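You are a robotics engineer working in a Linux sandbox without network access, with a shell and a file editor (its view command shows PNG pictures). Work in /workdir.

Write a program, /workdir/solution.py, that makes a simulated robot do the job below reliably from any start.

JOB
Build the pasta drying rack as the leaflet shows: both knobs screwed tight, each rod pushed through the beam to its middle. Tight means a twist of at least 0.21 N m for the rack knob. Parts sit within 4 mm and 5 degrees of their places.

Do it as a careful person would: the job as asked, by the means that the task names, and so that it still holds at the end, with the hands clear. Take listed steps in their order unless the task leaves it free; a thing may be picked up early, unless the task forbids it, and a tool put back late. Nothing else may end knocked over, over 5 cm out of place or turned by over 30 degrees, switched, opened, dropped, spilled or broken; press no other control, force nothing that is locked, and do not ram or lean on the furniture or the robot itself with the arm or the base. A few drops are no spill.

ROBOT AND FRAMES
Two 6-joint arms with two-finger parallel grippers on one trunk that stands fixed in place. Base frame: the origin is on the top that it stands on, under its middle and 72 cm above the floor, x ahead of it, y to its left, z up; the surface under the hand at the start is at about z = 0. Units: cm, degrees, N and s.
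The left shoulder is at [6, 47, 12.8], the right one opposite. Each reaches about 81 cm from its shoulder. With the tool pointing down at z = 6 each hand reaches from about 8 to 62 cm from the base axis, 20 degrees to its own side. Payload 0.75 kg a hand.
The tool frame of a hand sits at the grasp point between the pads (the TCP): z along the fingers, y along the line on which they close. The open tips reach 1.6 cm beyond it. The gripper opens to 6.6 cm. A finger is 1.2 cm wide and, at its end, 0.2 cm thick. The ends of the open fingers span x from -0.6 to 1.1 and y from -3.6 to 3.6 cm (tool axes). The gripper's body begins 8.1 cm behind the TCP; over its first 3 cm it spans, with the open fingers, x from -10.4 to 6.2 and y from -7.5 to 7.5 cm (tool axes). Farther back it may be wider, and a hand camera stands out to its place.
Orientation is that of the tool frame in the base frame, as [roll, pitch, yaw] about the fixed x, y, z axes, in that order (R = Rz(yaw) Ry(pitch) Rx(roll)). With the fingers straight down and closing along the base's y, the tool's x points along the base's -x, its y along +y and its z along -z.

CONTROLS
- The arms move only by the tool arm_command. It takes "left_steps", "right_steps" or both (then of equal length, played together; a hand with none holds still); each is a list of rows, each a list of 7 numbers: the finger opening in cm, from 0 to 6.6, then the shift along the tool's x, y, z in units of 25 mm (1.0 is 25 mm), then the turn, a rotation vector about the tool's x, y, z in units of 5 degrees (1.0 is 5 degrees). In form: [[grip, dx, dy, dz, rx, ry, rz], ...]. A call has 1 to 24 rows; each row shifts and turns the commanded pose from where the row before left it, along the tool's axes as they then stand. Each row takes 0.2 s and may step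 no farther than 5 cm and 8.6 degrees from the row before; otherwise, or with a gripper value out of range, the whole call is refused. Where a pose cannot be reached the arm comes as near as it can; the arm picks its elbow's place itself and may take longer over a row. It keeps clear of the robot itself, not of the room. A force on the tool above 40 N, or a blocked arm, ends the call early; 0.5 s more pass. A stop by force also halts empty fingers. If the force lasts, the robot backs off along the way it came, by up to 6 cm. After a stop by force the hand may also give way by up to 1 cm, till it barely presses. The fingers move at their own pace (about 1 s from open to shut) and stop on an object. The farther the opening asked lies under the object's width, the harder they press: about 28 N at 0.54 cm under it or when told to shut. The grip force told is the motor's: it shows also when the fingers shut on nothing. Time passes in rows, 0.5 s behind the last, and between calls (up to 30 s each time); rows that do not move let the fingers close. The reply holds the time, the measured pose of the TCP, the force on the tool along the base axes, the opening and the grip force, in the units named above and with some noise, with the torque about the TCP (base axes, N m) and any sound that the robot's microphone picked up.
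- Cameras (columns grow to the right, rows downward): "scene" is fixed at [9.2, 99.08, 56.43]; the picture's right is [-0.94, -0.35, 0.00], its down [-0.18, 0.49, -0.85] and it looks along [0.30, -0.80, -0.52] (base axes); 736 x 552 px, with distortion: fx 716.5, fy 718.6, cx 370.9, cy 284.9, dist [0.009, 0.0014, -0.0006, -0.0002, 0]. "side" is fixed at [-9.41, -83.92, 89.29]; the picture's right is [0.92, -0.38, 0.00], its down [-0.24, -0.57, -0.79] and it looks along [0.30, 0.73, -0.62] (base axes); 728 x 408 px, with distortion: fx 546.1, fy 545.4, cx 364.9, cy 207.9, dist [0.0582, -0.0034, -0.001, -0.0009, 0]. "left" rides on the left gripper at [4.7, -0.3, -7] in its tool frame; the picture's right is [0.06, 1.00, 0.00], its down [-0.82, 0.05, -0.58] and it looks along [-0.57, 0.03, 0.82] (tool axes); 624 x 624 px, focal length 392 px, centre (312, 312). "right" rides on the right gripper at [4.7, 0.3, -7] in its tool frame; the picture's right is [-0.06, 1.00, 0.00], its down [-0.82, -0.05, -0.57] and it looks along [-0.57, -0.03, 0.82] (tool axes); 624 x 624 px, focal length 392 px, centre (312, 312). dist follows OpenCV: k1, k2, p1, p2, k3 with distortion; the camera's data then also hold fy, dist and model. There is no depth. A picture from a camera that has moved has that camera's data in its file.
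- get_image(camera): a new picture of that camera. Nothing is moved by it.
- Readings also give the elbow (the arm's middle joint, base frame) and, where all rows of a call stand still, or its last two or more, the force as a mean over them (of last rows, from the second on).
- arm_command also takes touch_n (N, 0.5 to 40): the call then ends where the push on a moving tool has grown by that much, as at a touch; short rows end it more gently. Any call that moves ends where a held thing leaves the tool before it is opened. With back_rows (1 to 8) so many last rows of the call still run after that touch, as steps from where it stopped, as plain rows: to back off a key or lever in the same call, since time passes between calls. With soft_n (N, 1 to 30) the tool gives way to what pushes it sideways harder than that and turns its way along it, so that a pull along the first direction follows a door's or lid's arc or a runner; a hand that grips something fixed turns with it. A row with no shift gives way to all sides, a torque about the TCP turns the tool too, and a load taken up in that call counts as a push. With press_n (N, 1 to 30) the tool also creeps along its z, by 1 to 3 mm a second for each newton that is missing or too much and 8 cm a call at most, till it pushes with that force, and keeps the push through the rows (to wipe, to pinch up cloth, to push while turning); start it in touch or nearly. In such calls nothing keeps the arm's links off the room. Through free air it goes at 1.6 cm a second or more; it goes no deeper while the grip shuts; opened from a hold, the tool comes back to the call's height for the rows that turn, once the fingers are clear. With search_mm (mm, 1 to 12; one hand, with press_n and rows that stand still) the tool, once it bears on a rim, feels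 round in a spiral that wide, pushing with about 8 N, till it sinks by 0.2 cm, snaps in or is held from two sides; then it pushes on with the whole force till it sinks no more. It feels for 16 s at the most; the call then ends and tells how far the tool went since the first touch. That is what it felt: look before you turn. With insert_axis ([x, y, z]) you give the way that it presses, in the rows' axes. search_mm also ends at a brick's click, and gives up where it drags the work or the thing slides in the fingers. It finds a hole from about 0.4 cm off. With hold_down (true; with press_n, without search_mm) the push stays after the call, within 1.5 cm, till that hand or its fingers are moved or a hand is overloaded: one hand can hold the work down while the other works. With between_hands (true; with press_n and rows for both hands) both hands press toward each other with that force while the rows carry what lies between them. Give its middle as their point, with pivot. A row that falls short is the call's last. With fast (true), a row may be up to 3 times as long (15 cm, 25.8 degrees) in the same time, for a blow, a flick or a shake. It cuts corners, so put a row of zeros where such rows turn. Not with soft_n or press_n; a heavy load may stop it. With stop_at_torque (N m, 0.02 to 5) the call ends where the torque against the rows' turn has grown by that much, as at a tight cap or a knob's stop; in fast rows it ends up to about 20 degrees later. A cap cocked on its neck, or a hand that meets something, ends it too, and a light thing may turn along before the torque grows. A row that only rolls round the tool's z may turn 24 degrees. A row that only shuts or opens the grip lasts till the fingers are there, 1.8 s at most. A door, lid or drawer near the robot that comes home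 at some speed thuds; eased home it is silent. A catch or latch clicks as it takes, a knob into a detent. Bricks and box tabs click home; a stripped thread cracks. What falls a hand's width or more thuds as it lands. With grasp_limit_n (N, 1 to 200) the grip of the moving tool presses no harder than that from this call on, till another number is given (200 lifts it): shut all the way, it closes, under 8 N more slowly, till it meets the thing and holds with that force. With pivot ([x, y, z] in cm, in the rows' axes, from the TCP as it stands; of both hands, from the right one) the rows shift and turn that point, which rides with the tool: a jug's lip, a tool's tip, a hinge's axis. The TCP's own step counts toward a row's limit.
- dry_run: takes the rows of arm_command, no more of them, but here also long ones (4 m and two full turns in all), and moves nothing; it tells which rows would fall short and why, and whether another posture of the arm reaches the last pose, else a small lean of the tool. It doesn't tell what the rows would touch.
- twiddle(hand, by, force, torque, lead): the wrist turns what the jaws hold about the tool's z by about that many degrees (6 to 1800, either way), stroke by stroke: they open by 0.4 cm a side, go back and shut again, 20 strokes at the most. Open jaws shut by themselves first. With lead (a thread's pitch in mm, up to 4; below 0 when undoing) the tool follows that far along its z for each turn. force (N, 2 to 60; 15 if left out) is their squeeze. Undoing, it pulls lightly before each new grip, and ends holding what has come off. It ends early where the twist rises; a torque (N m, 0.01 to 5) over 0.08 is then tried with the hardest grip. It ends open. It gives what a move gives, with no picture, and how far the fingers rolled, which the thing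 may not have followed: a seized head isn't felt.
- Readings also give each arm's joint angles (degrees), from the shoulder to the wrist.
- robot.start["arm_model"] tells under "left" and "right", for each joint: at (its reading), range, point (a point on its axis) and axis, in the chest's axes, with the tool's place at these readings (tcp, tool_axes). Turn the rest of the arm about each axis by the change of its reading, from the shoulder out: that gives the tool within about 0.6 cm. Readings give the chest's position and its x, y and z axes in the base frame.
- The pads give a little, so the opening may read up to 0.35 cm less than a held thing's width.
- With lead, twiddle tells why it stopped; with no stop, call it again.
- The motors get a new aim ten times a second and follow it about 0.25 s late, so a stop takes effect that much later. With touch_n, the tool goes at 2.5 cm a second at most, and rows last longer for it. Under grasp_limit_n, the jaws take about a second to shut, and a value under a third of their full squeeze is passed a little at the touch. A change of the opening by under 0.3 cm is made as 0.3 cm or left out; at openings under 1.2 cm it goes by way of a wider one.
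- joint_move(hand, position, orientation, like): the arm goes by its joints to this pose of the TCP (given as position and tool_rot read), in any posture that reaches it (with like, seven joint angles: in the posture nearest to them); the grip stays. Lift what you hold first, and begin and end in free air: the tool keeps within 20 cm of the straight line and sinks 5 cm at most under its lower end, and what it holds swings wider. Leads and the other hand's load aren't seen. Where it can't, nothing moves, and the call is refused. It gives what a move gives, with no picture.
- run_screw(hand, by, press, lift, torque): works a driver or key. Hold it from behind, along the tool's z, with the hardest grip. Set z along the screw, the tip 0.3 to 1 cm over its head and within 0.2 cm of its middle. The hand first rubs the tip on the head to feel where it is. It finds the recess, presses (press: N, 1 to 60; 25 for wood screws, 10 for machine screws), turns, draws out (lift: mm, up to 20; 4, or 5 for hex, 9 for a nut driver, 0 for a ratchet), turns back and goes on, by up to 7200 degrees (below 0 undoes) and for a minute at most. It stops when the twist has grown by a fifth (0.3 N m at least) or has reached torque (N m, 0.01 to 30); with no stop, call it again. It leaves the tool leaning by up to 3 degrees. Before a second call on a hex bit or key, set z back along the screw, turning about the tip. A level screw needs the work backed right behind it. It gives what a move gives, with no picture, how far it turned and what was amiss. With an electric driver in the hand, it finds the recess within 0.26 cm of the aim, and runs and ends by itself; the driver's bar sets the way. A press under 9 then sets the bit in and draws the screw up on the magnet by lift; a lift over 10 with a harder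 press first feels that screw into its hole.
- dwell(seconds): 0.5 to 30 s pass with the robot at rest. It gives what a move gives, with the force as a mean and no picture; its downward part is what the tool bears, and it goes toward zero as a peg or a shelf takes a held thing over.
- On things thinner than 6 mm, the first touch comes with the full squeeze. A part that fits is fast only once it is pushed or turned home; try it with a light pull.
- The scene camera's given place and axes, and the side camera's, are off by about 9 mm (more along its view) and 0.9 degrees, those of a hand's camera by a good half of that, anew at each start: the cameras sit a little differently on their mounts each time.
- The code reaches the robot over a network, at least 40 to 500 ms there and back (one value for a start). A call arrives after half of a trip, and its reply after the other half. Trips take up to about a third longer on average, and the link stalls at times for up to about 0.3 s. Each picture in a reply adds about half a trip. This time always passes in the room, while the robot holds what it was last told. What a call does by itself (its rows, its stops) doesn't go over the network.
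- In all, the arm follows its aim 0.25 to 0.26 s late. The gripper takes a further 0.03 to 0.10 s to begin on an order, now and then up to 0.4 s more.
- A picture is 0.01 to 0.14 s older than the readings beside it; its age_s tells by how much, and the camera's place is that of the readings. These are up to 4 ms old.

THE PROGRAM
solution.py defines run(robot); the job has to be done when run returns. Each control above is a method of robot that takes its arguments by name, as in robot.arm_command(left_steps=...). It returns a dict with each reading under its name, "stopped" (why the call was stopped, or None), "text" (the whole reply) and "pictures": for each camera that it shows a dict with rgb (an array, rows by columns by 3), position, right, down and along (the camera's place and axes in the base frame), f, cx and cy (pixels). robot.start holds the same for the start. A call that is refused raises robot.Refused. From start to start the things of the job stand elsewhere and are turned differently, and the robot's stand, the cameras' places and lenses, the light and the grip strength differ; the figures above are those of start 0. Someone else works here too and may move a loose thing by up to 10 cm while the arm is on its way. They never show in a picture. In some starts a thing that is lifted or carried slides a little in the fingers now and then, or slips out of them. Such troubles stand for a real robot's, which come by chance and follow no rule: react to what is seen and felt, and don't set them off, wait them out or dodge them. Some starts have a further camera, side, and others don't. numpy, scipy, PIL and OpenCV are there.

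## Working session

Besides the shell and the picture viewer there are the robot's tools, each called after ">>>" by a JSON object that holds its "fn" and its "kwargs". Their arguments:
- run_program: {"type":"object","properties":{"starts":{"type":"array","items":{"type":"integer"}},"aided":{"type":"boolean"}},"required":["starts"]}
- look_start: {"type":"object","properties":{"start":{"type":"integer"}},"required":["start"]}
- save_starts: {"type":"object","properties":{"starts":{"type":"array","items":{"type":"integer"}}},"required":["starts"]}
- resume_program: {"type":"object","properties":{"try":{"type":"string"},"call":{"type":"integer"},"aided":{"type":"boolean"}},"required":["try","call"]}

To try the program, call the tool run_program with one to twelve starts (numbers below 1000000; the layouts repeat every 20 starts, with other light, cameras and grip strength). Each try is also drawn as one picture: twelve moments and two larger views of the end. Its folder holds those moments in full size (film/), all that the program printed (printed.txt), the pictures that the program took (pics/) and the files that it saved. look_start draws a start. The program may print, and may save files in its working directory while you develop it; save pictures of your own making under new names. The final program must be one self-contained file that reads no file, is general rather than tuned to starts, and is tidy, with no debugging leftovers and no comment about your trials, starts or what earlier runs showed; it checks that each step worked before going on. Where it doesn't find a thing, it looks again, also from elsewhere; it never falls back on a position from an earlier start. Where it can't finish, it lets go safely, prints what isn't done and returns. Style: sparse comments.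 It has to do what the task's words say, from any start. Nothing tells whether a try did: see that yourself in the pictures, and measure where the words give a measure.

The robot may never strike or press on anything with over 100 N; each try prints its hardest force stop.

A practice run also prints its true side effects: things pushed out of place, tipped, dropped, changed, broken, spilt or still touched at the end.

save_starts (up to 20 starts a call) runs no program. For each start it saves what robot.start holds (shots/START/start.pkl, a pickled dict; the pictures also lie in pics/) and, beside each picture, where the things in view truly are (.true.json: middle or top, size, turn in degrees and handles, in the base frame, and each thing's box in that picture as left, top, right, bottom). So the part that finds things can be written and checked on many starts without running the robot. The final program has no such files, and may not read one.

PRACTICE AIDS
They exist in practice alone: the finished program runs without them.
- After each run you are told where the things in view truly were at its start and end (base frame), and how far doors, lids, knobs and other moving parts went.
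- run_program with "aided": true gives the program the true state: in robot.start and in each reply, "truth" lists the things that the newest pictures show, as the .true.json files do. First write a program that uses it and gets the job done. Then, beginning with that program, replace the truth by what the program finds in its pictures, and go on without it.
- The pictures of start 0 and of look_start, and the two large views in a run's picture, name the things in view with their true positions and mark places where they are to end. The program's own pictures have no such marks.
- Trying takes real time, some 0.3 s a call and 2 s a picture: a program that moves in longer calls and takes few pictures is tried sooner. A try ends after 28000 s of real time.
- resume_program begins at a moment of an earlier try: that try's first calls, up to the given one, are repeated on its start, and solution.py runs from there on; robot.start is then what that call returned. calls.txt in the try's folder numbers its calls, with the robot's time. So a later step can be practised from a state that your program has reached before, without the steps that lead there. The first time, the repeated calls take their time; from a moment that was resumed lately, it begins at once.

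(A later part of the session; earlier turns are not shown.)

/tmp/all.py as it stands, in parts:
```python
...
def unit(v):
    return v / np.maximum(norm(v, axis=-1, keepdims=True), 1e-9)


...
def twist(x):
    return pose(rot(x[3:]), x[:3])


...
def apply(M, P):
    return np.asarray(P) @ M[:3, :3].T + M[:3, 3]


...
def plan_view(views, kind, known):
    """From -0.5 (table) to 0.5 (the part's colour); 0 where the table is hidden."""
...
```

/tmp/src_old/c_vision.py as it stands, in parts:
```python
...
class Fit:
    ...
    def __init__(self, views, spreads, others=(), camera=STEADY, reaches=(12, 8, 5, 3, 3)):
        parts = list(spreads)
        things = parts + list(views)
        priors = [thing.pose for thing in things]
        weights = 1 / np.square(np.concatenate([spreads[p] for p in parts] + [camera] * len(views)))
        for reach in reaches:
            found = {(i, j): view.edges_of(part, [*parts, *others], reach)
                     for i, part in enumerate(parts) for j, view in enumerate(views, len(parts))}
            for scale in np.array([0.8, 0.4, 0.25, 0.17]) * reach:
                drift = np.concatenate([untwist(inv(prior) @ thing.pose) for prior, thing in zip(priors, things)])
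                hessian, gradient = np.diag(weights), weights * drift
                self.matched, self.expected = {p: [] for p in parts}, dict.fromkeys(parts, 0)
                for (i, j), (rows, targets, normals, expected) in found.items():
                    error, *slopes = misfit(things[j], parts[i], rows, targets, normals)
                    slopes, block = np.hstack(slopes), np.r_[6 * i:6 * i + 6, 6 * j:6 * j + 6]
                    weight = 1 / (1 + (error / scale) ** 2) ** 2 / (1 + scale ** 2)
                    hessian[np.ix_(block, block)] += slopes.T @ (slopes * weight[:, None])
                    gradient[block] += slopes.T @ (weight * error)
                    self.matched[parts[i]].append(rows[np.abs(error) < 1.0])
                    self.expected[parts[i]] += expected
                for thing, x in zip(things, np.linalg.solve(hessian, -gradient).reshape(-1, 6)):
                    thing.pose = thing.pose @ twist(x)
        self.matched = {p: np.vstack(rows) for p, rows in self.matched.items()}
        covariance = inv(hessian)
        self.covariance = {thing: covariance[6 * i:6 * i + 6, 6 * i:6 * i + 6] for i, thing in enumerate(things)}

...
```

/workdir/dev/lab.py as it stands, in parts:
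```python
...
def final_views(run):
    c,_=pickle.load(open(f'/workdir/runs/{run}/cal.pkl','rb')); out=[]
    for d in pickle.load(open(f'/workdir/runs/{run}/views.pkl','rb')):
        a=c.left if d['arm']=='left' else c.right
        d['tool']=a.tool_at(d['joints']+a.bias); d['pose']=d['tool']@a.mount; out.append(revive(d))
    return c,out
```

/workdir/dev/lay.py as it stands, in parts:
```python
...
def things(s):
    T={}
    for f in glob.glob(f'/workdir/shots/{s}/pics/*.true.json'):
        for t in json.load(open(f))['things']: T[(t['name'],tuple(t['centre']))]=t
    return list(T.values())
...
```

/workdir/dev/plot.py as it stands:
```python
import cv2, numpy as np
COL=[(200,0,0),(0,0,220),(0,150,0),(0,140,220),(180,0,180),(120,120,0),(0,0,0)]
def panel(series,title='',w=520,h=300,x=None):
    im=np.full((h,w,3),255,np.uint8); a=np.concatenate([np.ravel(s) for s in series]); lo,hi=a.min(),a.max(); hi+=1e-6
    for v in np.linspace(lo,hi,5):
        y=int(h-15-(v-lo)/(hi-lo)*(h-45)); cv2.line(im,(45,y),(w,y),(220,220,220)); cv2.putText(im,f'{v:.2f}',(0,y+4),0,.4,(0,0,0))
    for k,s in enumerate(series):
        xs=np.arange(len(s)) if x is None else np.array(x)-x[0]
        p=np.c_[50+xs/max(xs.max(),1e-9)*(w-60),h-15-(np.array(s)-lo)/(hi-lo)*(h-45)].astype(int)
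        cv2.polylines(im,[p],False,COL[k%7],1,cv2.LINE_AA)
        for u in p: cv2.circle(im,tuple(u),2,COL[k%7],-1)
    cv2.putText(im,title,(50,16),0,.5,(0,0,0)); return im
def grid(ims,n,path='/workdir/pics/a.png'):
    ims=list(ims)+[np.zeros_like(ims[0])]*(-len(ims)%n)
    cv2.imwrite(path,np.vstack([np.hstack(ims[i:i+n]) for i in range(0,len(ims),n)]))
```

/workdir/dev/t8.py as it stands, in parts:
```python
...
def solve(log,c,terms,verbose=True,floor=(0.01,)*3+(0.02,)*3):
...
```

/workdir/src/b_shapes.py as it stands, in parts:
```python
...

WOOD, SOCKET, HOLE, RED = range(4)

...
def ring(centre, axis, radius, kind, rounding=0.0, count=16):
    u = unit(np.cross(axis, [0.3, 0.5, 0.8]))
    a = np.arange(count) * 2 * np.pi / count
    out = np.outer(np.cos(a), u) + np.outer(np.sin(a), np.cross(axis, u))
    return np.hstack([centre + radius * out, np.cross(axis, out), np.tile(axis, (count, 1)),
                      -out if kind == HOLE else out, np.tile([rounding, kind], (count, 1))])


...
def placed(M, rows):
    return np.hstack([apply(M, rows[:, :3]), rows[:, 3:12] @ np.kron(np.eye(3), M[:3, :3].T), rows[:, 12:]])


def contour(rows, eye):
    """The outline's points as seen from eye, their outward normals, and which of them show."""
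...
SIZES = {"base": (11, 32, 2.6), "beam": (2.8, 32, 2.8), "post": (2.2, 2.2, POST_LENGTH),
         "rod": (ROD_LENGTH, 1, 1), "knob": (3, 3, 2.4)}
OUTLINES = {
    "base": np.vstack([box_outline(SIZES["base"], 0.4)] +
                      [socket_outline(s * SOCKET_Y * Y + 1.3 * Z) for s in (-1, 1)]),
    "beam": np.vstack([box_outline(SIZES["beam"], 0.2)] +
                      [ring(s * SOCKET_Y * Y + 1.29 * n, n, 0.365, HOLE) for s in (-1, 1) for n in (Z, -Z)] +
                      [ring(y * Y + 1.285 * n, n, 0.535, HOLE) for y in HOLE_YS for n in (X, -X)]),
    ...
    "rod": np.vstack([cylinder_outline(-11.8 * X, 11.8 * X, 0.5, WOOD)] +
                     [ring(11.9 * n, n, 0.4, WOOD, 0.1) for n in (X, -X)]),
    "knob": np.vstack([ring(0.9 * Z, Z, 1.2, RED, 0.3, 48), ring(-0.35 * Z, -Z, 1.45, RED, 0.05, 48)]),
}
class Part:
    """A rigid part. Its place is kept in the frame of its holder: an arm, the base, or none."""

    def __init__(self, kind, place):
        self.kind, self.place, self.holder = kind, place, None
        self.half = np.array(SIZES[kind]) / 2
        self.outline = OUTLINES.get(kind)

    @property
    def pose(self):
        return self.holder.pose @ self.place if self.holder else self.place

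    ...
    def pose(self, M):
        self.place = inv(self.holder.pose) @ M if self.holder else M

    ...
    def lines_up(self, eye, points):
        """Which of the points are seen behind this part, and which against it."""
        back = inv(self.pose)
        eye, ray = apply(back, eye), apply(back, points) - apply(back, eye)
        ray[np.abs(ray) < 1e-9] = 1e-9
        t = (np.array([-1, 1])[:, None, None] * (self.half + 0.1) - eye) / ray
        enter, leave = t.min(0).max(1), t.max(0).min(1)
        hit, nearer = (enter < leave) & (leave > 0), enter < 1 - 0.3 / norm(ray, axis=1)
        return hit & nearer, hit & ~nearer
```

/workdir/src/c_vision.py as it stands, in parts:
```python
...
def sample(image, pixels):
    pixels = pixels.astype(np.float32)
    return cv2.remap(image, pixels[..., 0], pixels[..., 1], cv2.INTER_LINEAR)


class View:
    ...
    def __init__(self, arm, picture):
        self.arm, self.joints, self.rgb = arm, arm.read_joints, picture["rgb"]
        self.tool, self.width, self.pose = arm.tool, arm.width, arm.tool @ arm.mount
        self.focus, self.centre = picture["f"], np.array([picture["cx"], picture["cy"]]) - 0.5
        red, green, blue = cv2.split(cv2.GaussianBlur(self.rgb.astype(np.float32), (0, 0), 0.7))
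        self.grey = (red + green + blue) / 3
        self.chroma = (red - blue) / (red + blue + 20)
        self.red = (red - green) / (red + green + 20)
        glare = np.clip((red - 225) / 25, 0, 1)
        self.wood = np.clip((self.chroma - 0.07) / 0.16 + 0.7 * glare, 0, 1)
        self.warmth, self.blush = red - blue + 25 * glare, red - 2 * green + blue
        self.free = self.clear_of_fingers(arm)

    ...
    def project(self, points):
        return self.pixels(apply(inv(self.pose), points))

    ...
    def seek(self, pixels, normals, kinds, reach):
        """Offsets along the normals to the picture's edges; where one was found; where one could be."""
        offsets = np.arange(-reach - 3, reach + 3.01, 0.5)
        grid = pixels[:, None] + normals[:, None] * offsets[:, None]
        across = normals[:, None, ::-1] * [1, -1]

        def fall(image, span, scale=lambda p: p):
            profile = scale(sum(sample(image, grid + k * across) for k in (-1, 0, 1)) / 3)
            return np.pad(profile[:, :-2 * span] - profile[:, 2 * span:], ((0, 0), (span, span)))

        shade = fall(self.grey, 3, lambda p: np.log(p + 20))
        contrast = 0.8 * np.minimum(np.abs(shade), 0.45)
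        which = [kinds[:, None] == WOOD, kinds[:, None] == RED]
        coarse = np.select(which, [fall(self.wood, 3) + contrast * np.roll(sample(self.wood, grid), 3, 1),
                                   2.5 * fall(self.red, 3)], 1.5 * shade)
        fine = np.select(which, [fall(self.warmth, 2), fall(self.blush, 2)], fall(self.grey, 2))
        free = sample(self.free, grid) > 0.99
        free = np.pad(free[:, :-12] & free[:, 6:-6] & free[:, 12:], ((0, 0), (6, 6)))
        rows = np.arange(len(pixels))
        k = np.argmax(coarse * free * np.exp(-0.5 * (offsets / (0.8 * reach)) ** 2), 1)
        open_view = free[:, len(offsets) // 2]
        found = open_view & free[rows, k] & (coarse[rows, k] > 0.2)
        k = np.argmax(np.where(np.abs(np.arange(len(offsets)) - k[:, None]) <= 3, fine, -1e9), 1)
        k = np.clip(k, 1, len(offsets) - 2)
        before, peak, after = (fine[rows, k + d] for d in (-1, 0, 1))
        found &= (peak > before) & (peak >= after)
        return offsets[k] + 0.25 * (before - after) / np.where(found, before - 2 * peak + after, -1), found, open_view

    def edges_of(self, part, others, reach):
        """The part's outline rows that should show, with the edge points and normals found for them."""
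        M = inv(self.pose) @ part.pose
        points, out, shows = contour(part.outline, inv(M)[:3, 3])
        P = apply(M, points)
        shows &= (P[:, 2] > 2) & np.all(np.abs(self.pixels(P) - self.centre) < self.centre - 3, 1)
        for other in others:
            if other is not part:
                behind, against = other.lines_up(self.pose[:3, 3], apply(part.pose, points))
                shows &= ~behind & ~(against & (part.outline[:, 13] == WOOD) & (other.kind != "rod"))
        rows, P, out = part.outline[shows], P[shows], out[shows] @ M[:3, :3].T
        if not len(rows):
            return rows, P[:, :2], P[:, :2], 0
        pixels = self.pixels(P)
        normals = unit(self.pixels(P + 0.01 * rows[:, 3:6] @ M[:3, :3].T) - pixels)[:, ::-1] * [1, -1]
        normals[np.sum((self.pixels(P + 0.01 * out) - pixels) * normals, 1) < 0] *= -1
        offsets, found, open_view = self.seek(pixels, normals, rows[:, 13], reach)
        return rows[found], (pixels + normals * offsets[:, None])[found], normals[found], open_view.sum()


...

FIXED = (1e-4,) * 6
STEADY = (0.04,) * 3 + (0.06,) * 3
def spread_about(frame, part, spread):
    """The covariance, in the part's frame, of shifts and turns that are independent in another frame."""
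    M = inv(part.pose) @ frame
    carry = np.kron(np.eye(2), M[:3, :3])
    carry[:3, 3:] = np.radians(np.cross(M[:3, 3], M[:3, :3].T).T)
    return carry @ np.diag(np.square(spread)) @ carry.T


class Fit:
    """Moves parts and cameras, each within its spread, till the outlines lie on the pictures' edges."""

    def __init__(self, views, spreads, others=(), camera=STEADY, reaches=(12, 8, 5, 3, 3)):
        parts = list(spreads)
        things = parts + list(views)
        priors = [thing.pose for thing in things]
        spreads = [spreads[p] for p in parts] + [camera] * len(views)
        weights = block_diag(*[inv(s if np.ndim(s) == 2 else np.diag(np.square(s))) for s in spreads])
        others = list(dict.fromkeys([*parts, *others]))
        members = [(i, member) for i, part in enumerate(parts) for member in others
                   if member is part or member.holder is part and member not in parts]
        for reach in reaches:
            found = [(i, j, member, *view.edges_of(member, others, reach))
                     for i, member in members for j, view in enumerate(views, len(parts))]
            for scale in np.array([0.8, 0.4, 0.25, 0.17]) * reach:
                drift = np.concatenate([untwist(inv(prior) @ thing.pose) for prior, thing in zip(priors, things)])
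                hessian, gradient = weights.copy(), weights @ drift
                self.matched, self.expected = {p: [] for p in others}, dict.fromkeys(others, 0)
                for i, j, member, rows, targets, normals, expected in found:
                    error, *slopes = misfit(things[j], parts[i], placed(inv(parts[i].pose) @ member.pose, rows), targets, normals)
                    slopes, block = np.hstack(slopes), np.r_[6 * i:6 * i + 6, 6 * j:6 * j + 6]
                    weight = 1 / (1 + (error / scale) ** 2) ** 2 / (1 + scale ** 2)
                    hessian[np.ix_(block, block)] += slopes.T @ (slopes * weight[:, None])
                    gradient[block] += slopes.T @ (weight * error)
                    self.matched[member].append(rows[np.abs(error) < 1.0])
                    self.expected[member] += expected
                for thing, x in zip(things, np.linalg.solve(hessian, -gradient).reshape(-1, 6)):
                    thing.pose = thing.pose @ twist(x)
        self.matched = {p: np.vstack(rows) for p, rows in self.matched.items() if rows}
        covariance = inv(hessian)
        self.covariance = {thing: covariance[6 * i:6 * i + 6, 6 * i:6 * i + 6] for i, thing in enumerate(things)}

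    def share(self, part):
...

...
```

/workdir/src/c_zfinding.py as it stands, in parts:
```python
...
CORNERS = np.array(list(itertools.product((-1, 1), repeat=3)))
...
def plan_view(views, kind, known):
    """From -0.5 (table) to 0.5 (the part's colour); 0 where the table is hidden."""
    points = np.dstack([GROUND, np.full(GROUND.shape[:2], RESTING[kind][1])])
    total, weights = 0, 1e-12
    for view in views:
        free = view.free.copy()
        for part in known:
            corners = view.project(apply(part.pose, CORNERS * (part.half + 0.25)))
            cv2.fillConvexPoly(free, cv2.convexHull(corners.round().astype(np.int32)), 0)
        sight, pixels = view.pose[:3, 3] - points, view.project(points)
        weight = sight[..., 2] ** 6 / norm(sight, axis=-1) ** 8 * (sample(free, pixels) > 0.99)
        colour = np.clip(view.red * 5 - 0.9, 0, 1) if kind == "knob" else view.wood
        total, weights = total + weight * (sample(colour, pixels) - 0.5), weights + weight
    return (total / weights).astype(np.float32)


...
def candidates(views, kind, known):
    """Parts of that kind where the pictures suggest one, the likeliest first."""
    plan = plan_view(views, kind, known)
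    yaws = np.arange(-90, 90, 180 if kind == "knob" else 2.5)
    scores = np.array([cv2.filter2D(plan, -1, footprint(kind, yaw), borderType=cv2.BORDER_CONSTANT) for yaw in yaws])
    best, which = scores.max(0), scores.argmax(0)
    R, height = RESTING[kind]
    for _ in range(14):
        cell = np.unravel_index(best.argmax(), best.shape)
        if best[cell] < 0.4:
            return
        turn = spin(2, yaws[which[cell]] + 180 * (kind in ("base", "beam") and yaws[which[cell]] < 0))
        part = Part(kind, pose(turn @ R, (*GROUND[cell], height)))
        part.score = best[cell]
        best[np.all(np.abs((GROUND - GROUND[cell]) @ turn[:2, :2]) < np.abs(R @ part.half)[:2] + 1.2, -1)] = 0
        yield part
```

View /workdir/pics/a.png

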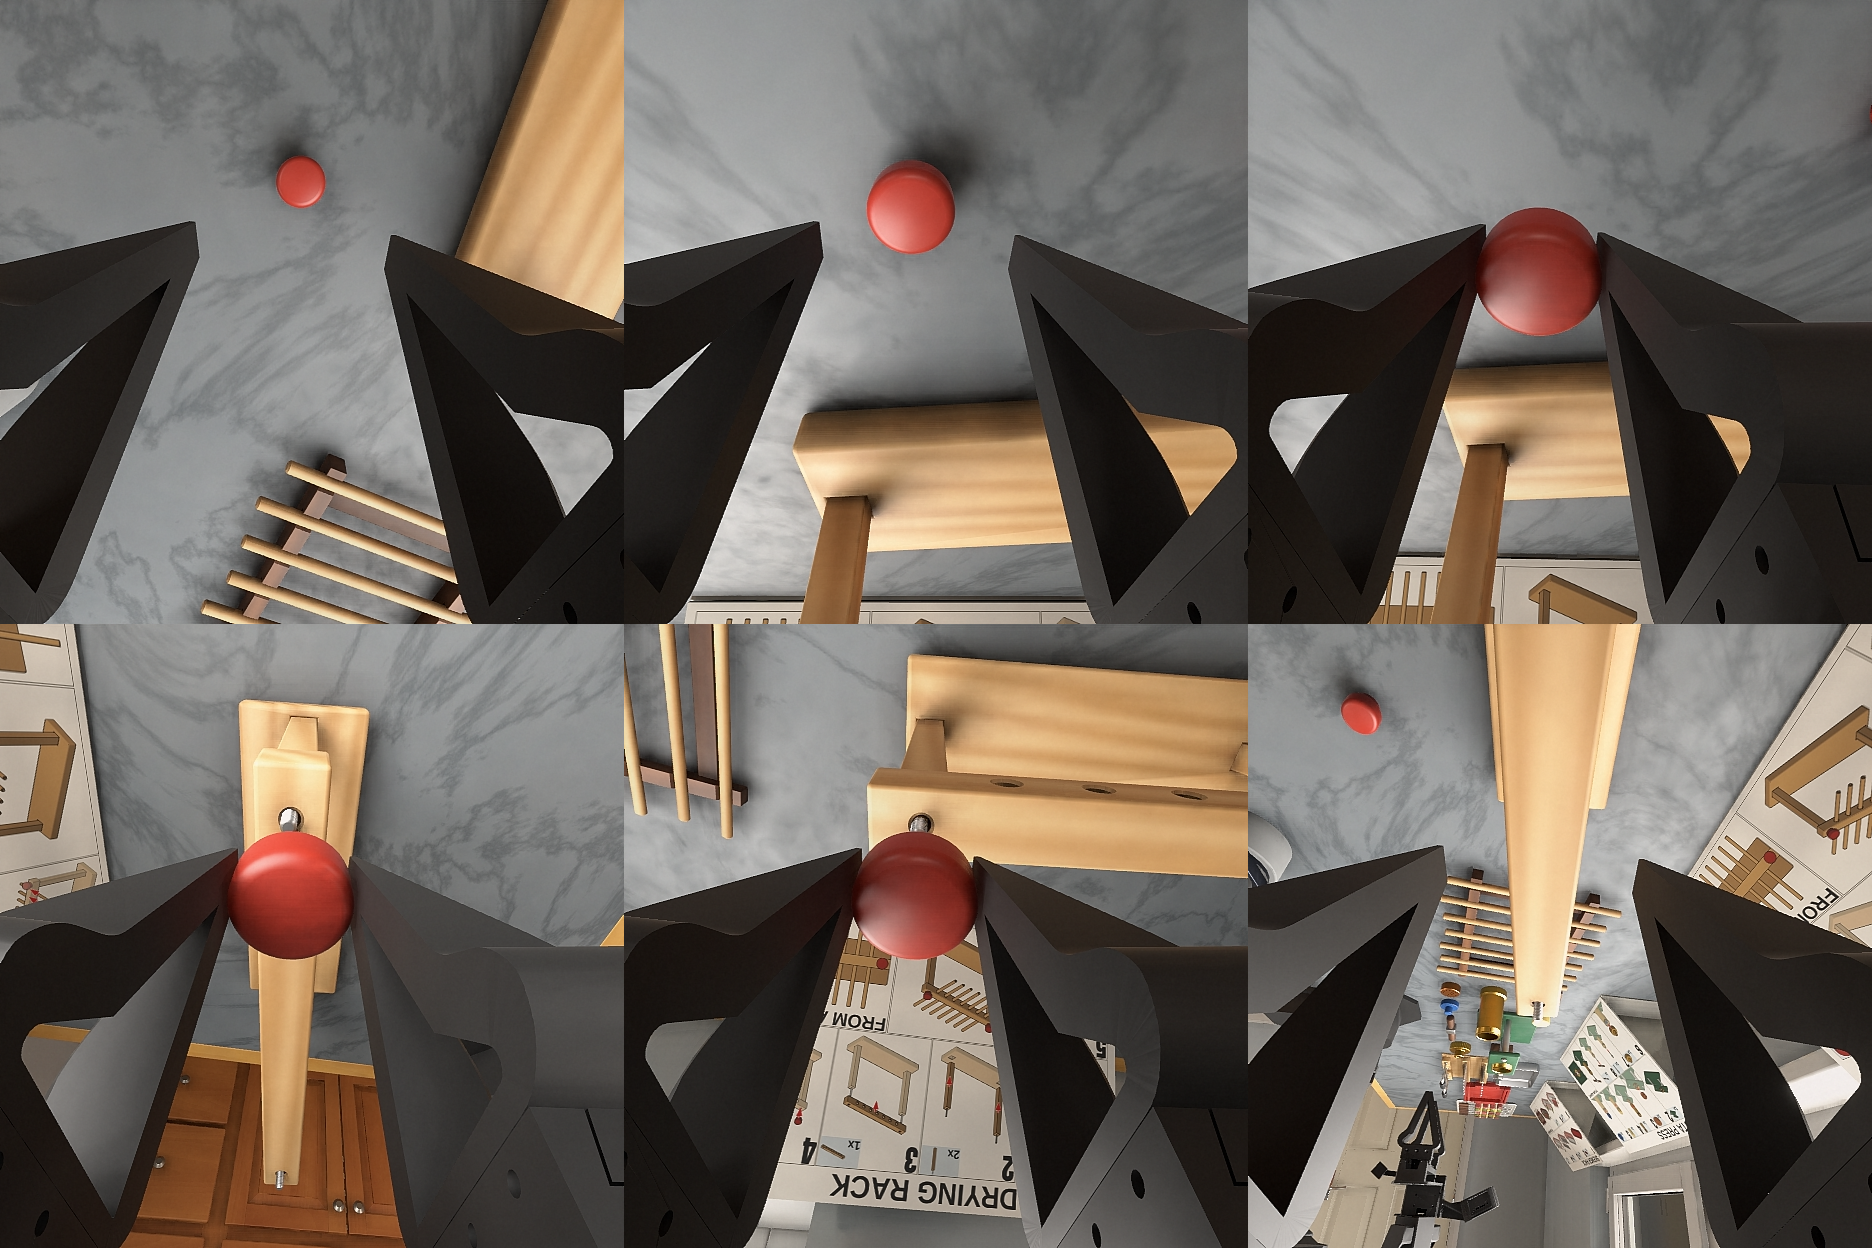

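```bash
cd /workdir; python - <<'E'
s=open('src/b_shapes.py').read()
s=s.replace('''np.vstack([ring(0.9 * Z, Z, 1.2, RED, 0.3, 48), ring(-0.35 * Z, -Z, 1.45, RED, 0.05, 48)])''','''np.vstack([ring(0.84 * Z, Z, 1.09, RED, 0.38, 48), ring(-0.08 * Z, -Z, 1.09, RED, 0.38, 48)])''')
s=s.replace("WOOD, SOCKET, HOLE, RED = range(4)","WOOD, SOCKET, HOLE, RED, PLAIN = range(5)")
s=s.replace("[ring(11.9 * n, n, 0.4, WOOD, 0.1) for n in (X, -X)]","[ring(11.9 * n, n, 0.4, WOOD, 0.1, 24) for n in (X, -X)]")
s=s.replace("an arm, the base, or none.","an arm, another part, or none.")
s=s.replace('''        self.kind, self.place, self.holder = kind, place, None
        self.half = np.array(SIZES[kind]) / 2
        self.outline = OUTLINES.get(kind)
''','''        self.kind, self.place, self.holder, self.origin = kind, place, None, None
        self.half, self.outline = np.array(SIZES[kind]) / 2, OUTLINES[kind]
''')
s=s.replace('''        """Which of the points are seen behind this part, and which against it."""
        back = inv(self.pose)
        eye, ray = apply(back, eye), apply(back, points) - apply(back, eye)
''','''        """Which points of its own frame are seen behind this part, and which against it."""
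        ray = points - eye
''')
open('src/b_shapes.py','w').write(s)

s=open('src/c_vision.py').read()
old=s[s.index("        shade = fall(self.grey"):s.index("        free = sample(self.free, grid) > 0.99")]
new='''        shade = fall(self.grey, 3, lambda p: np.log(p + 20))
        shadowed = 0.8 * np.minimum(np.abs(shade), 0.45) * np.roll(sample(self.wood, grid), 3, 1)
        which = [kinds[:, None] == kind for kind in (WOOD, RED, PLAIN)]
        coarse = np.select(which, [fall(self.wood, 3) + shadowed, 2.5 * fall(self.red, 3), 2 * np.abs(shade)], 1.5 * shade)
        fine = np.select(which, [fall(self.warmth, 2), fall(self.blush, 2), np.abs(fall(self.grey, 2))], fall(self.grey, 2))
'''
s=s.replace(old,new)
old=s[s.index("    def edges_of(self"):s.index("FIXED = (1e-4")]
new='''    def relative(self, part):
        """The part's pose in the camera's frame."""
        return inv(self.arm.mount) @ part.place if part.holder is self.arm else inv(self.pose) @ part.pose

    def edges_of(self, part, others, reach):
        """The part's outline rows with an edge point, these points, their normals, and how many were sought."""
        M = self.relative(part)
        points, out, shows = contour(part.outline, inv(M)[:3, 3])
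        P, kinds = apply(M, points), part.outline[:, 13].copy()
        shows &= (P[:, 2] > 2) & np.all(np.abs(self.pixels(P) - self.centre) < self.centre - 3, 1)
        if not shows.any():
            return part.outline[:0], P[:0, :2], P[:0, :2], 0
        for other in others:
            if other is not part:
                back = inv(self.relative(other))
                behind, against = other.lines_up(back[:3, 3], apply(back, P))
                shows &= ~behind
                kinds[against & (kinds == WOOD)] = PLAIN
        rows, P, out, kinds = part.outline[shows], P[shows], out[shows] @ M[:3, :3].T, kinds[shows]
        if not len(rows):
            return rows, P[:, :2], P[:, :2], 0
        pixels = self.pixels(P)
        normals = unit(self.pixels(P + 0.01 * rows[:, 3:6] @ M[:3, :3].T) - pixels)[:, ::-1] * [1, -1]
        normals[np.sum((self.pixels(P + 0.01 * out) - pixels) * normals, 1) < 0] *= -1
        offsets, found, open_view = self.seek(pixels, normals, kinds, reach)
        found &= (kinds != PLAIN) | (reach < 9)
        sought = np.sum(open_view & (kinds != PLAIN) | found)
        return rows[found], (pixels + normals * offsets[:, None])[found], normals[found], sought


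def misfit(view, part, rows, targets, normals):
    """Distances of the outline from its edge points, and their slopes for a twist of part and camera."""
    M = view.relative(part)
    points = contour(rows, inv(M)[:3, 3])[0]
    P = apply(M, points)
    depth = np.maximum(P[:, 2:], 0.5)
    slope = view.focus / depth * np.c_[normals, -np.sum(normals * P[:, :2] / depth, 1)]
    local = slope @ M[:3, :3]
    return (np.sum((view.pixels(P) - targets) * normals, 1), np.c_[local, np.radians(np.cross(points, local))],
            -np.c_[slope, np.radians(np.cross(P, slope))] * (part.holder is not view.arm))


'''
s=s.replace(old,new)
s=s.replace('''    def __init__(self, views, spreads, others=(), camera=STEADY, reaches=(12, 8, 5, 3, 3)):
        parts = list(spreads)
''','''    def __init__(self, views, spreads, others=(), reaches=(12, 8, 5, 3, 3)):
        parts = [thing for thing in spreads if thing not in views]
''')
s=s.replace("spreads = [spreads[p] for p in parts] + [camera] * len(views)","spreads = [spreads.get(thing, STEADY) for thing in things]")
s=s.replace("if member is part or member.holder is part and member not in parts]","if member is part or member.holder is part and member not in parts and member.kind != \"rod\"]")
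s=s.replace('''                for thing, x in zip(things, np.linalg.solve(hessian, -gradient).reshape(-1, 6)):
                    thing.pose = thing.pose @ twist(x)
''','''                steps = np.linalg.solve(hessian, -gradient).reshape(-1, 6)
                for thing, M in [(thing, thing.pose @ twist(x)) for thing, x in zip(things, steps)]:
                    thing.pose = M
''')
s=s.replace('''                    error, *slopes = misfit(things[j], parts[i], placed(inv(parts[i].pose) @ member.pose, rows), targets, normals)
''','''                    own = rows if member is parts[i] else placed(member.place, rows)
                    error, *slopes = misfit(things[j], parts[i], own, targets, normals)
''')
s=s.replace('''                     for i, member in members for j, view in enumerate(views, len(parts))]
''','''                     for i, member in members for j, view in enumerate(views, len(parts))]
            found = [entry for entry in found if entry[-1]]
''')
s=s.replace("self.matched, self.expected = {p: [] for p in others}, dict.fromkeys(others, 0)","self.matched, self.expected = {p: [p.outline[:0]] for p in others}, dict.fromkeys(others, 0)")
s=s.replace("for p, rows in self.matched.items() if rows}","for p, rows in self.matched.items()}")
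s=s.replace('''        self.chroma = (red - blue) / (red + blue + 20)
''','''        chroma = (red - blue) / (red + blue + 20)
''').replace("self.chroma","chroma")
open('src/c_vision.py','w').write(s)

s=open('src/c_zfinding.py').read()
s=s.replace("        part.score = best[cell]\n","")
s=s.replace("corners = view.project(apply(part.pose, CORNERS * (part.half + 0.25)))","corners = view.pixels(apply(view.relative(part), CORNERS * (part.half + 0.25)))")
s=s.replace("for _ in range(14):","for _ in range(20):")
s+='''

def stud_contrast(views, post, others):
    """How much a thin pin stands out beyond the post's +z end."""
    contrasts = [0]
    for view in views:
        M = view.relative(post)
        axis = apply(M, np.outer(np.linspace(12, 14.5, 10), Z))
        across = unit(np.cross(axis, M[:3, 2]))
        pixels = view.pixels(axis[:, None] + across[:, None] * np.linspace(-0.7, 0.7, 15)[:, None])
        backs = [(other, inv(view.relative(other))) for other in others if other is not post]
        hidden = any(other.lines_up(back[:3, 3], apply(back, axis))[0].any() for other, back in backs)
        if not hidden and axis[:, 2].min() > 2 and sample(view.free, pixels).min() > 0.99:
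            grey = np.log(sample(view.grey, pixels) + 20)
            contrasts.append(np.median(np.abs(np.diff(grey[:, 2:-2], 2)).sum(1)))
    return np.mean(sorted(contrasts)[-3:])
'''
open('src/c_zfinding.py','w').write(s)
E
cat > dev/t20.py <<'E'
import sys,time; sys.path.insert(0,'/workdir/dev')
from lay import *
NAMES={'beam':'drilled beam','post':'rack post','knob':'rack knob','rod':'drying rod'}
for s in (1,4,6,9,13,14):
    c,V=final_views(f'033_start{s}'); V=V[-6:]; P0=[v.pose for v in V]
    known=[c.base]; t0=time.time()
    for kind in ('knob','beam','post','rod'):
        out=[]
        for p in candidates(V,kind,list(known)):
            for v,P in zip(V,P0): v.pose=P
            f=Fit(V,{p:spread_about(pose(None,p.pose[:3,3]),p,ON_TABLE)},known,reaches=(8,5,3,3))
            d=min(norm(np.array(t['centre'])[:2]-p.pose[:2,3]-(p.pose[:2,2]*1.95 if kind=='post' else 0)) for t in things(s) if t['name']==NAMES[kind])
            x='%.2f(%d)@%.1f'%(f.share(p),len(f.matched[p]),d)
            if kind=='post' and f.share(p)>.6:
                a=stud_contrast(V,p,known); p.pose=p.pose@pose(rot(180*X)); b=stud_contrast(V,p,known); x+='[%.2f %.2f]'%(a,b)
            out.append(x)
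            if f.share(p)>.7 and d<4.5: known.append(p)
        print(s,kind,*out)
    print(time.time()-t0)
E
python dev/t20.py
```

```text
1 knob 1.00(50)@0.8 0.85(92)@0.9
1 beam 0.98(525)@1.0 0.28(74)@34.2 0.31(104)@26.7 0.21(144)@42.8 0.16(135)@36.6 0.19(150)@50.8 0.08(9)@38.6 0.28(228)@29.8 0.08(41)@11.0
1 post 1.00(238)@1.1[0.59 0.04] 1.00(144)@1.2[0.52 0.00] 0.18(76)@56.1 0.30(164)@58.3 0.43(207)@67.9 0.66(52)@12.0[0.00 0.00] 0.23(124)@45.1 0.45(254)@51.6 0.45(225)@55.7 0.45(250)@47.3 0.42(189)@59.6 0.13(48)@70.2 0.17(84)@65.8
1 rod 0.88(468)@0.6 0.84(480)@0.7 0.83(400)@0.5 0.80(424)@0.7 0.84(362)@0.5 0.79(364)@0.5 0.94(439)@0.3 0.51(154)@8.9 0.31(105)@7.2 0.54(49)@62.4 0.15(41)@1.9 0.13(43)@2.1
3.6841018199920654
4 knob 0.88(129)@0.2 0.83(143)@0.1
4 beam 0.32(124)@32.1 0.96(748)@0.1 0.32(188)@22.1 0.20(101)@35.0 0.25(167)@40.4 0.35(125)@39.8 0.24(210)@28.1
4 post 0.95(247)@0.1[0.74 0.07] 0.99(388)@0.2[1.07 0.07] 0.40(191)@54.3 0.48(158)@53.9 0.42(212)@45.1 0.20(55)@63.1 0.15(59)@50.0 0.40(74)@12.9 0.33(92)@65.2 0.17(81)@42.6 0.39(108)@16.5 0.17(52)@57.9
4 rod 0.79(285)@0.1 0.68(310)@0.2 0.82(240)@0.3 0.83(285)@0.1 0.79(265)@0.2 0.76(344)@0.2 0.68(200)@0.4 0.24(76)@3.4 0.39(108)@61.6 0.13(60)@3.0 0.28(99)@8.5 0.41(68)@62.4
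3.357788562774658
6 knob 1.00(147)@0.3 0.92(148)@0.3
6 beam 0.98(505)@0.3 0.12(43)@25.4 0.15(58)@35.5 0.07(54)@50.4 0.20(50)@39.0 0.67(115)@51.1 0.29(219)@39.9
6 post 0.98(334)@0.3[0.87 0.07] 0.75(157)@0.3[0.62 0.04] 0.29(148)@62.1 0.39(215)@56.3 0.66(65)@23.9[0.05 0.00] 0.53(111)@14.8 0.26(88)@68.3 0.57(80)@24.7 0.36(248)@49.2 0.59(93)@13.9 0.16(57)@66.3
6 rod 0.83(380)@0.3 0.63(412)@0.3 0.89(302)@0.5 0.86(335)@0.4 0.71(245)@0.5 0.80(309)@0.5 0.73(479)@0.4 0.51(164)@7.9 0.43(91)@70.4 0.42(73)@64.9 0.31(105)@4.1 0.51(180)@8.3 0.10(31)@39.8
3.0645101070404053
9 knob 0.94(131)@0.3 0.97(96)@0.4
9 beam 0.97(736)@0.3 0.26(167)@32.6 0.28(173)@38.8 0.24(113)@38.3 0.18(119)@28.7 0.42(153)@50.7 0.41(129)@47.2 0.07(46)@22.5 0.05(17)@50.4
9 post 0.95(403)@0.5[1.36 0.16] 0.99(439)@0.4[0.69 0.04] 0.31(97)@56.3 0.21(65)@65.6 0.36(153)@56.1 0.46(199)@47.4 0.41(111)@13.4 0.30(105)@53.1 0.47(80)@23.5 0.16(73)@44.8 0.23(68)@46.6 0.03(8)@26.7
9 rod 0.87(307)@0.2 0.81(360)@0.3 0.87(364)@0.3 0.87(282)@0.2 0.29(76)@7.5 0.42(98)@8.9 0.84(264)@0.2 0.36(111)@3.8 0.41(117)@61.8 0.78(237)@0.3 0.12(28)@1.6 0.43(74)@63.7 0.10(17)@67.9
3.3746395111083984
13 knob 0.93(91)@0.5 0.95(93)@0.4
13 beam 0.99(835)@0.4 0.31(156)@24.3 0.28(157)@23.3 0.24(149)@48.4 0.45(167)@40.1 0.25(157)@41.9 0.39(120)@37.1 0.16(98)@54.2 0.21(166)@36.9 0.29(205)@38.5
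13 post 0.98(357)@0.5[0.81 0.03] 0.98(400)@0.5[1.32 0.03] 0.21(71)@68.3 0.29(140)@59.9 0.43(173)@58.4 0.43(167)@54.4 0.40(112)@18.4 0.20(92)@50.0 0.50(72)@17.1 0.15(80)@47.4 0.41(144)@58.4 0.35(125)@62.4 0.10(28)@72.0
13 rod 0.94(352)@0.5 0.88(403)@0.4 0.94(337)@0.4 0.93(407)@0.4 0.90(273)@0.4 0.90(318)@0.4 0.43(89)@7.5 0.76(260)@0.5 0.41(107)@64.0 0.50(124)@8.8 0.37(89)@3.2 0.14(37)@1.7 0.42(66)@67.5
3.544377565383911
14 knob 0.97(141)@0.6 0.95(139)@0.6 0.31(15)@58.2
14 beam 0.99(712)@0.6 0.45(164)@33.3 0.31(111)@45.0 0.12(83)@41.8 0.51(163)@48.8 0.25(197)@33.2 0.12(140)@29.1 0.23(113)@49.1 0.11(55)@46.0
14 post 1.00(255)@0.5[0.62 0.03] 0.99(247)@0.5[1.17 0.05] 0.33(136)@65.2 0.45(245)@59.4 0.14(101)@52.8 0.10(49)@59.2 0.19(63)@68.3 0.16(48)@75.4 0.11(44)@63.2 0.44(110)@13.6 0.27(81)@72.2 0.47(100)@8.8 0.34(231)@55.0 0.11(33)@80.6 0.15(47)@80.3
14 rod 0.90(299)@0.6 0.92(318)@0.7 0.84(346)@0.6 0.86(567)@0.6 0.87(268)@0.7 0.86(258)@0.8 0.89(485)@0.6 0.46(128)@8.0 0.16(23)@2.1 0.46(114)@64.6 0.17(56)@2.0 0.20(51)@7.5 0.04(8)@67.3 0.48(114)@65.7
3.673696756362915
```

```bash
cd /workdir; cat > dev/t21.py <<'E'
import sys,time; sys.path.insert(0,'/workdir/dev')
from lay import *
ims=[]
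for s in (4,6,9,13):
    c,V=final_views(f'033_start{s}'); V=V[-6:]
    a=plan_view(V,'rod',[c.base])
    for v in V: v.wood=np.clip(v.red*3,0,1)
    b=plan_view(V,'rod',[c.base])
    ims+=[cv2.resize(((x[::-1,::-1]+.5)*255).astype(np.uint8),None,fx=1.6,fy=1.6) for x in (a,b)]
    print([np.round(3*0+ (b+.5)[tuple(((np.array(t['centre'][:2])-[-3,-44])/.25).astype(int))]/3,2) for t in things(s) if t['name']=='drying rod'])
grid(ims,2)
E
python dev/t21.py
```

```text
[np.float32(0.02), np.float32(0.02), np.float32(0.01), np.float32(0.01), np.float32(0.01), np.float32(0.01), np.float32(0.01)]
[np.float32(0.01), np.float32(0.0), np.float32(0.0), np.float32(0.0), np.float32(0.0), np.float32(0.0), np.float32(0.0)]
[np.float32(0.01), np.float32(0.01), np.float32(0.0), np.float32(0.0), np.float32(0.0), np.float32(0.0), np.float32(0.0)]
[np.float32(0.07), np.float32(0.07), np.float32(0.06), np.float32(0.03), np.float32(0.01), np.float32(0.02), np.float32(0.02)]
```

View /workdir/pics/a.png

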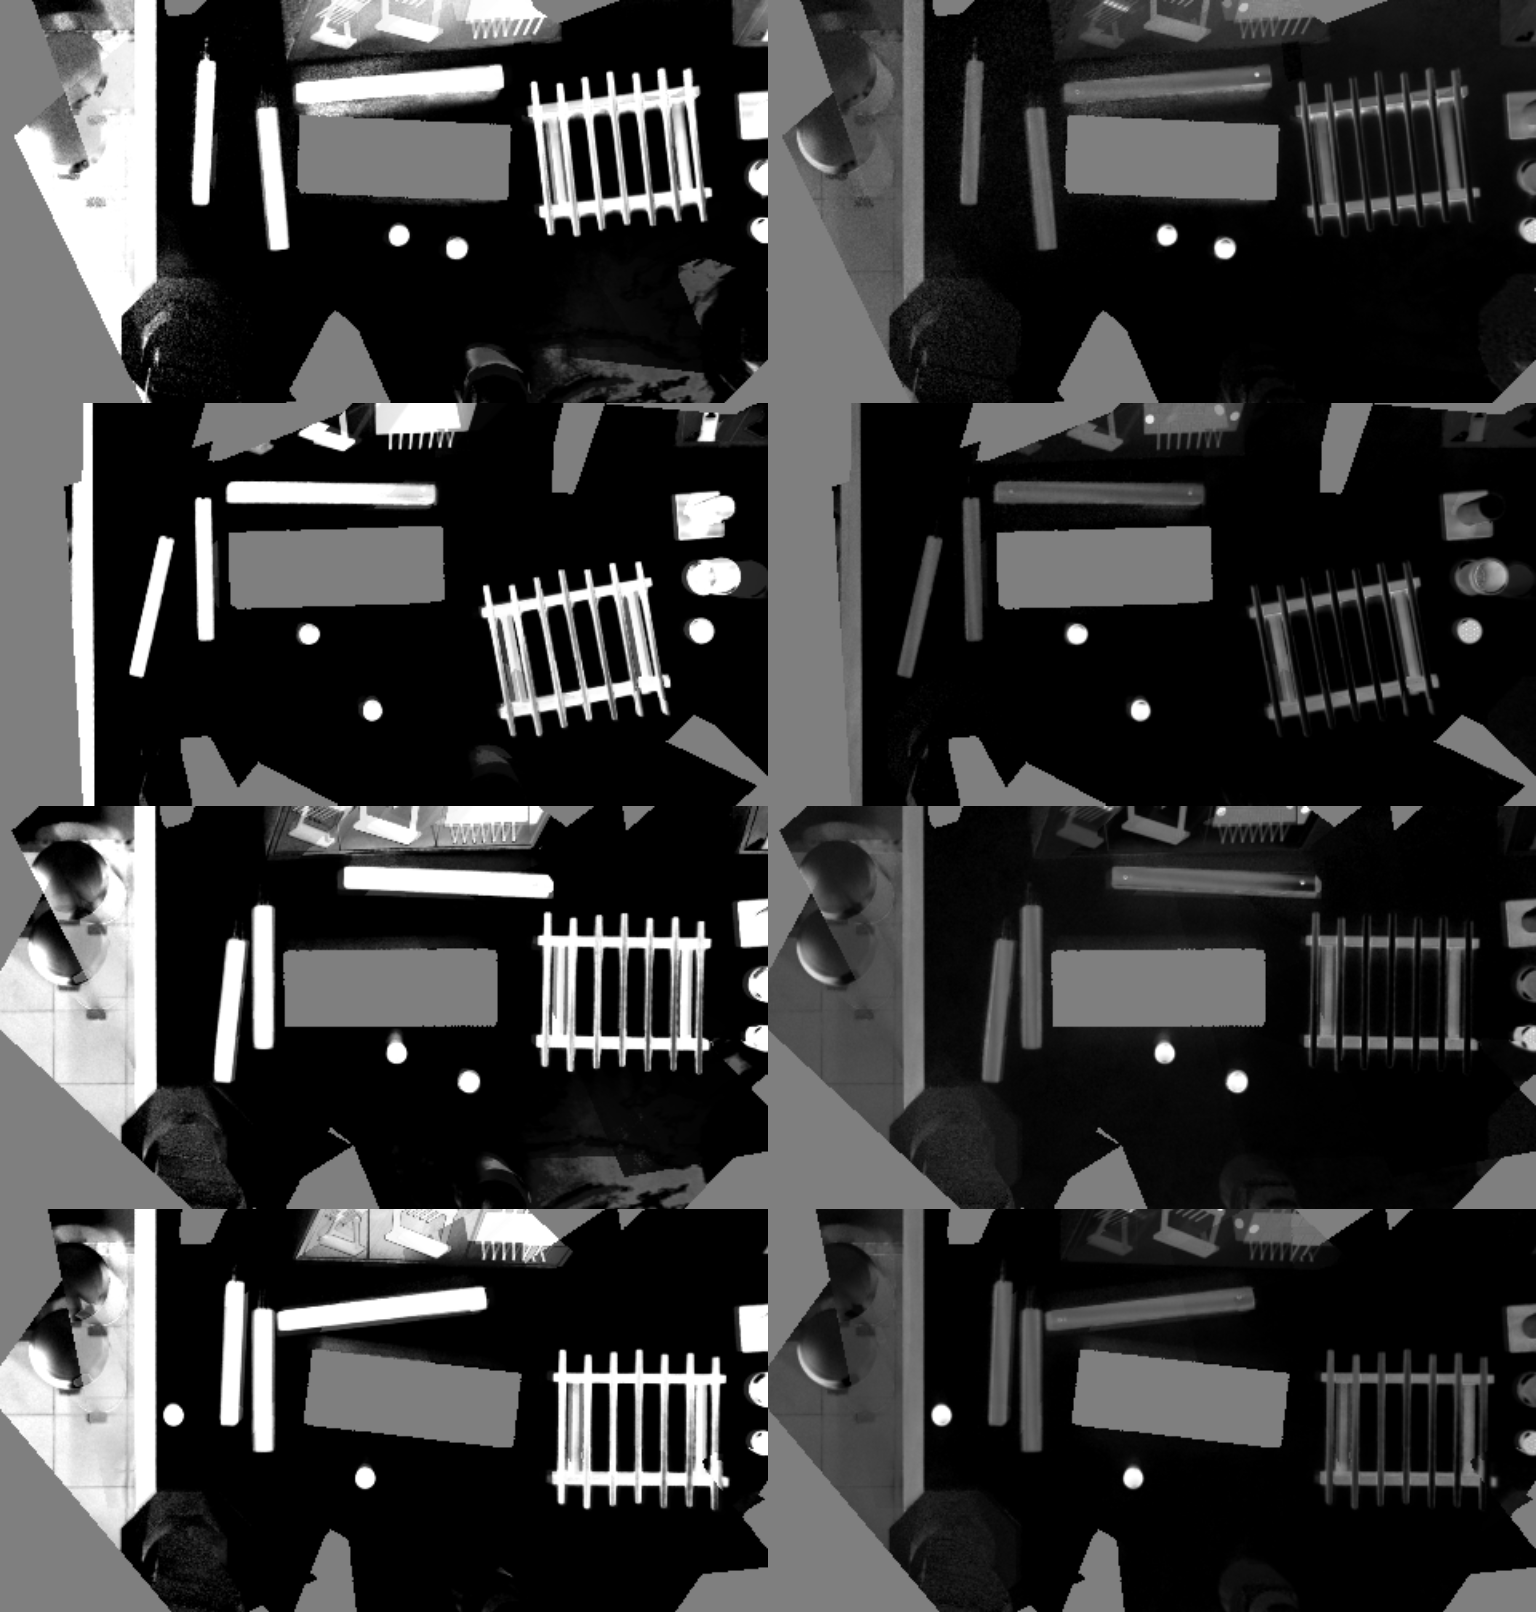

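```bash
cd /workdir; cat > dev/t21.py <<'E'
import sys,time; sys.path.insert(0,'/workdir/dev')
from lay import *
ims=[]
for s in (1,4,6,9,13,14):
    c,V=final_views(f'033_start{s}')
    for v in (V[-4],V[-2]):
        r,g,b=cv2.split(cv2.GaussianBlur(v.rgb.astype(np.float32),(0,0),.7))
        h=(r-g)/np.maximum(r-b,1)
        im=cv2.applyColorMap((np.clip(h,0,1)*255).astype(np.uint8),cv2.COLORMAP_JET)*(v.wood>.5)[...,None]
        ims.append(cv2.resize(im.astype(np.uint8),(400,400),interpolation=cv2.INTER_AREA))
bar=cv2.applyColorMap(np.tile(np.linspace(0,255,400).astype(np.uint8),(20,1)),cv2.COLORMAP_JET); ims[0][-20:]=bar
for k in range(11): ims[0][-30:-10,min(399,k*40)]=255
grid(ims,4)
E
python dev/t21.py
```

```text
(no output)
```

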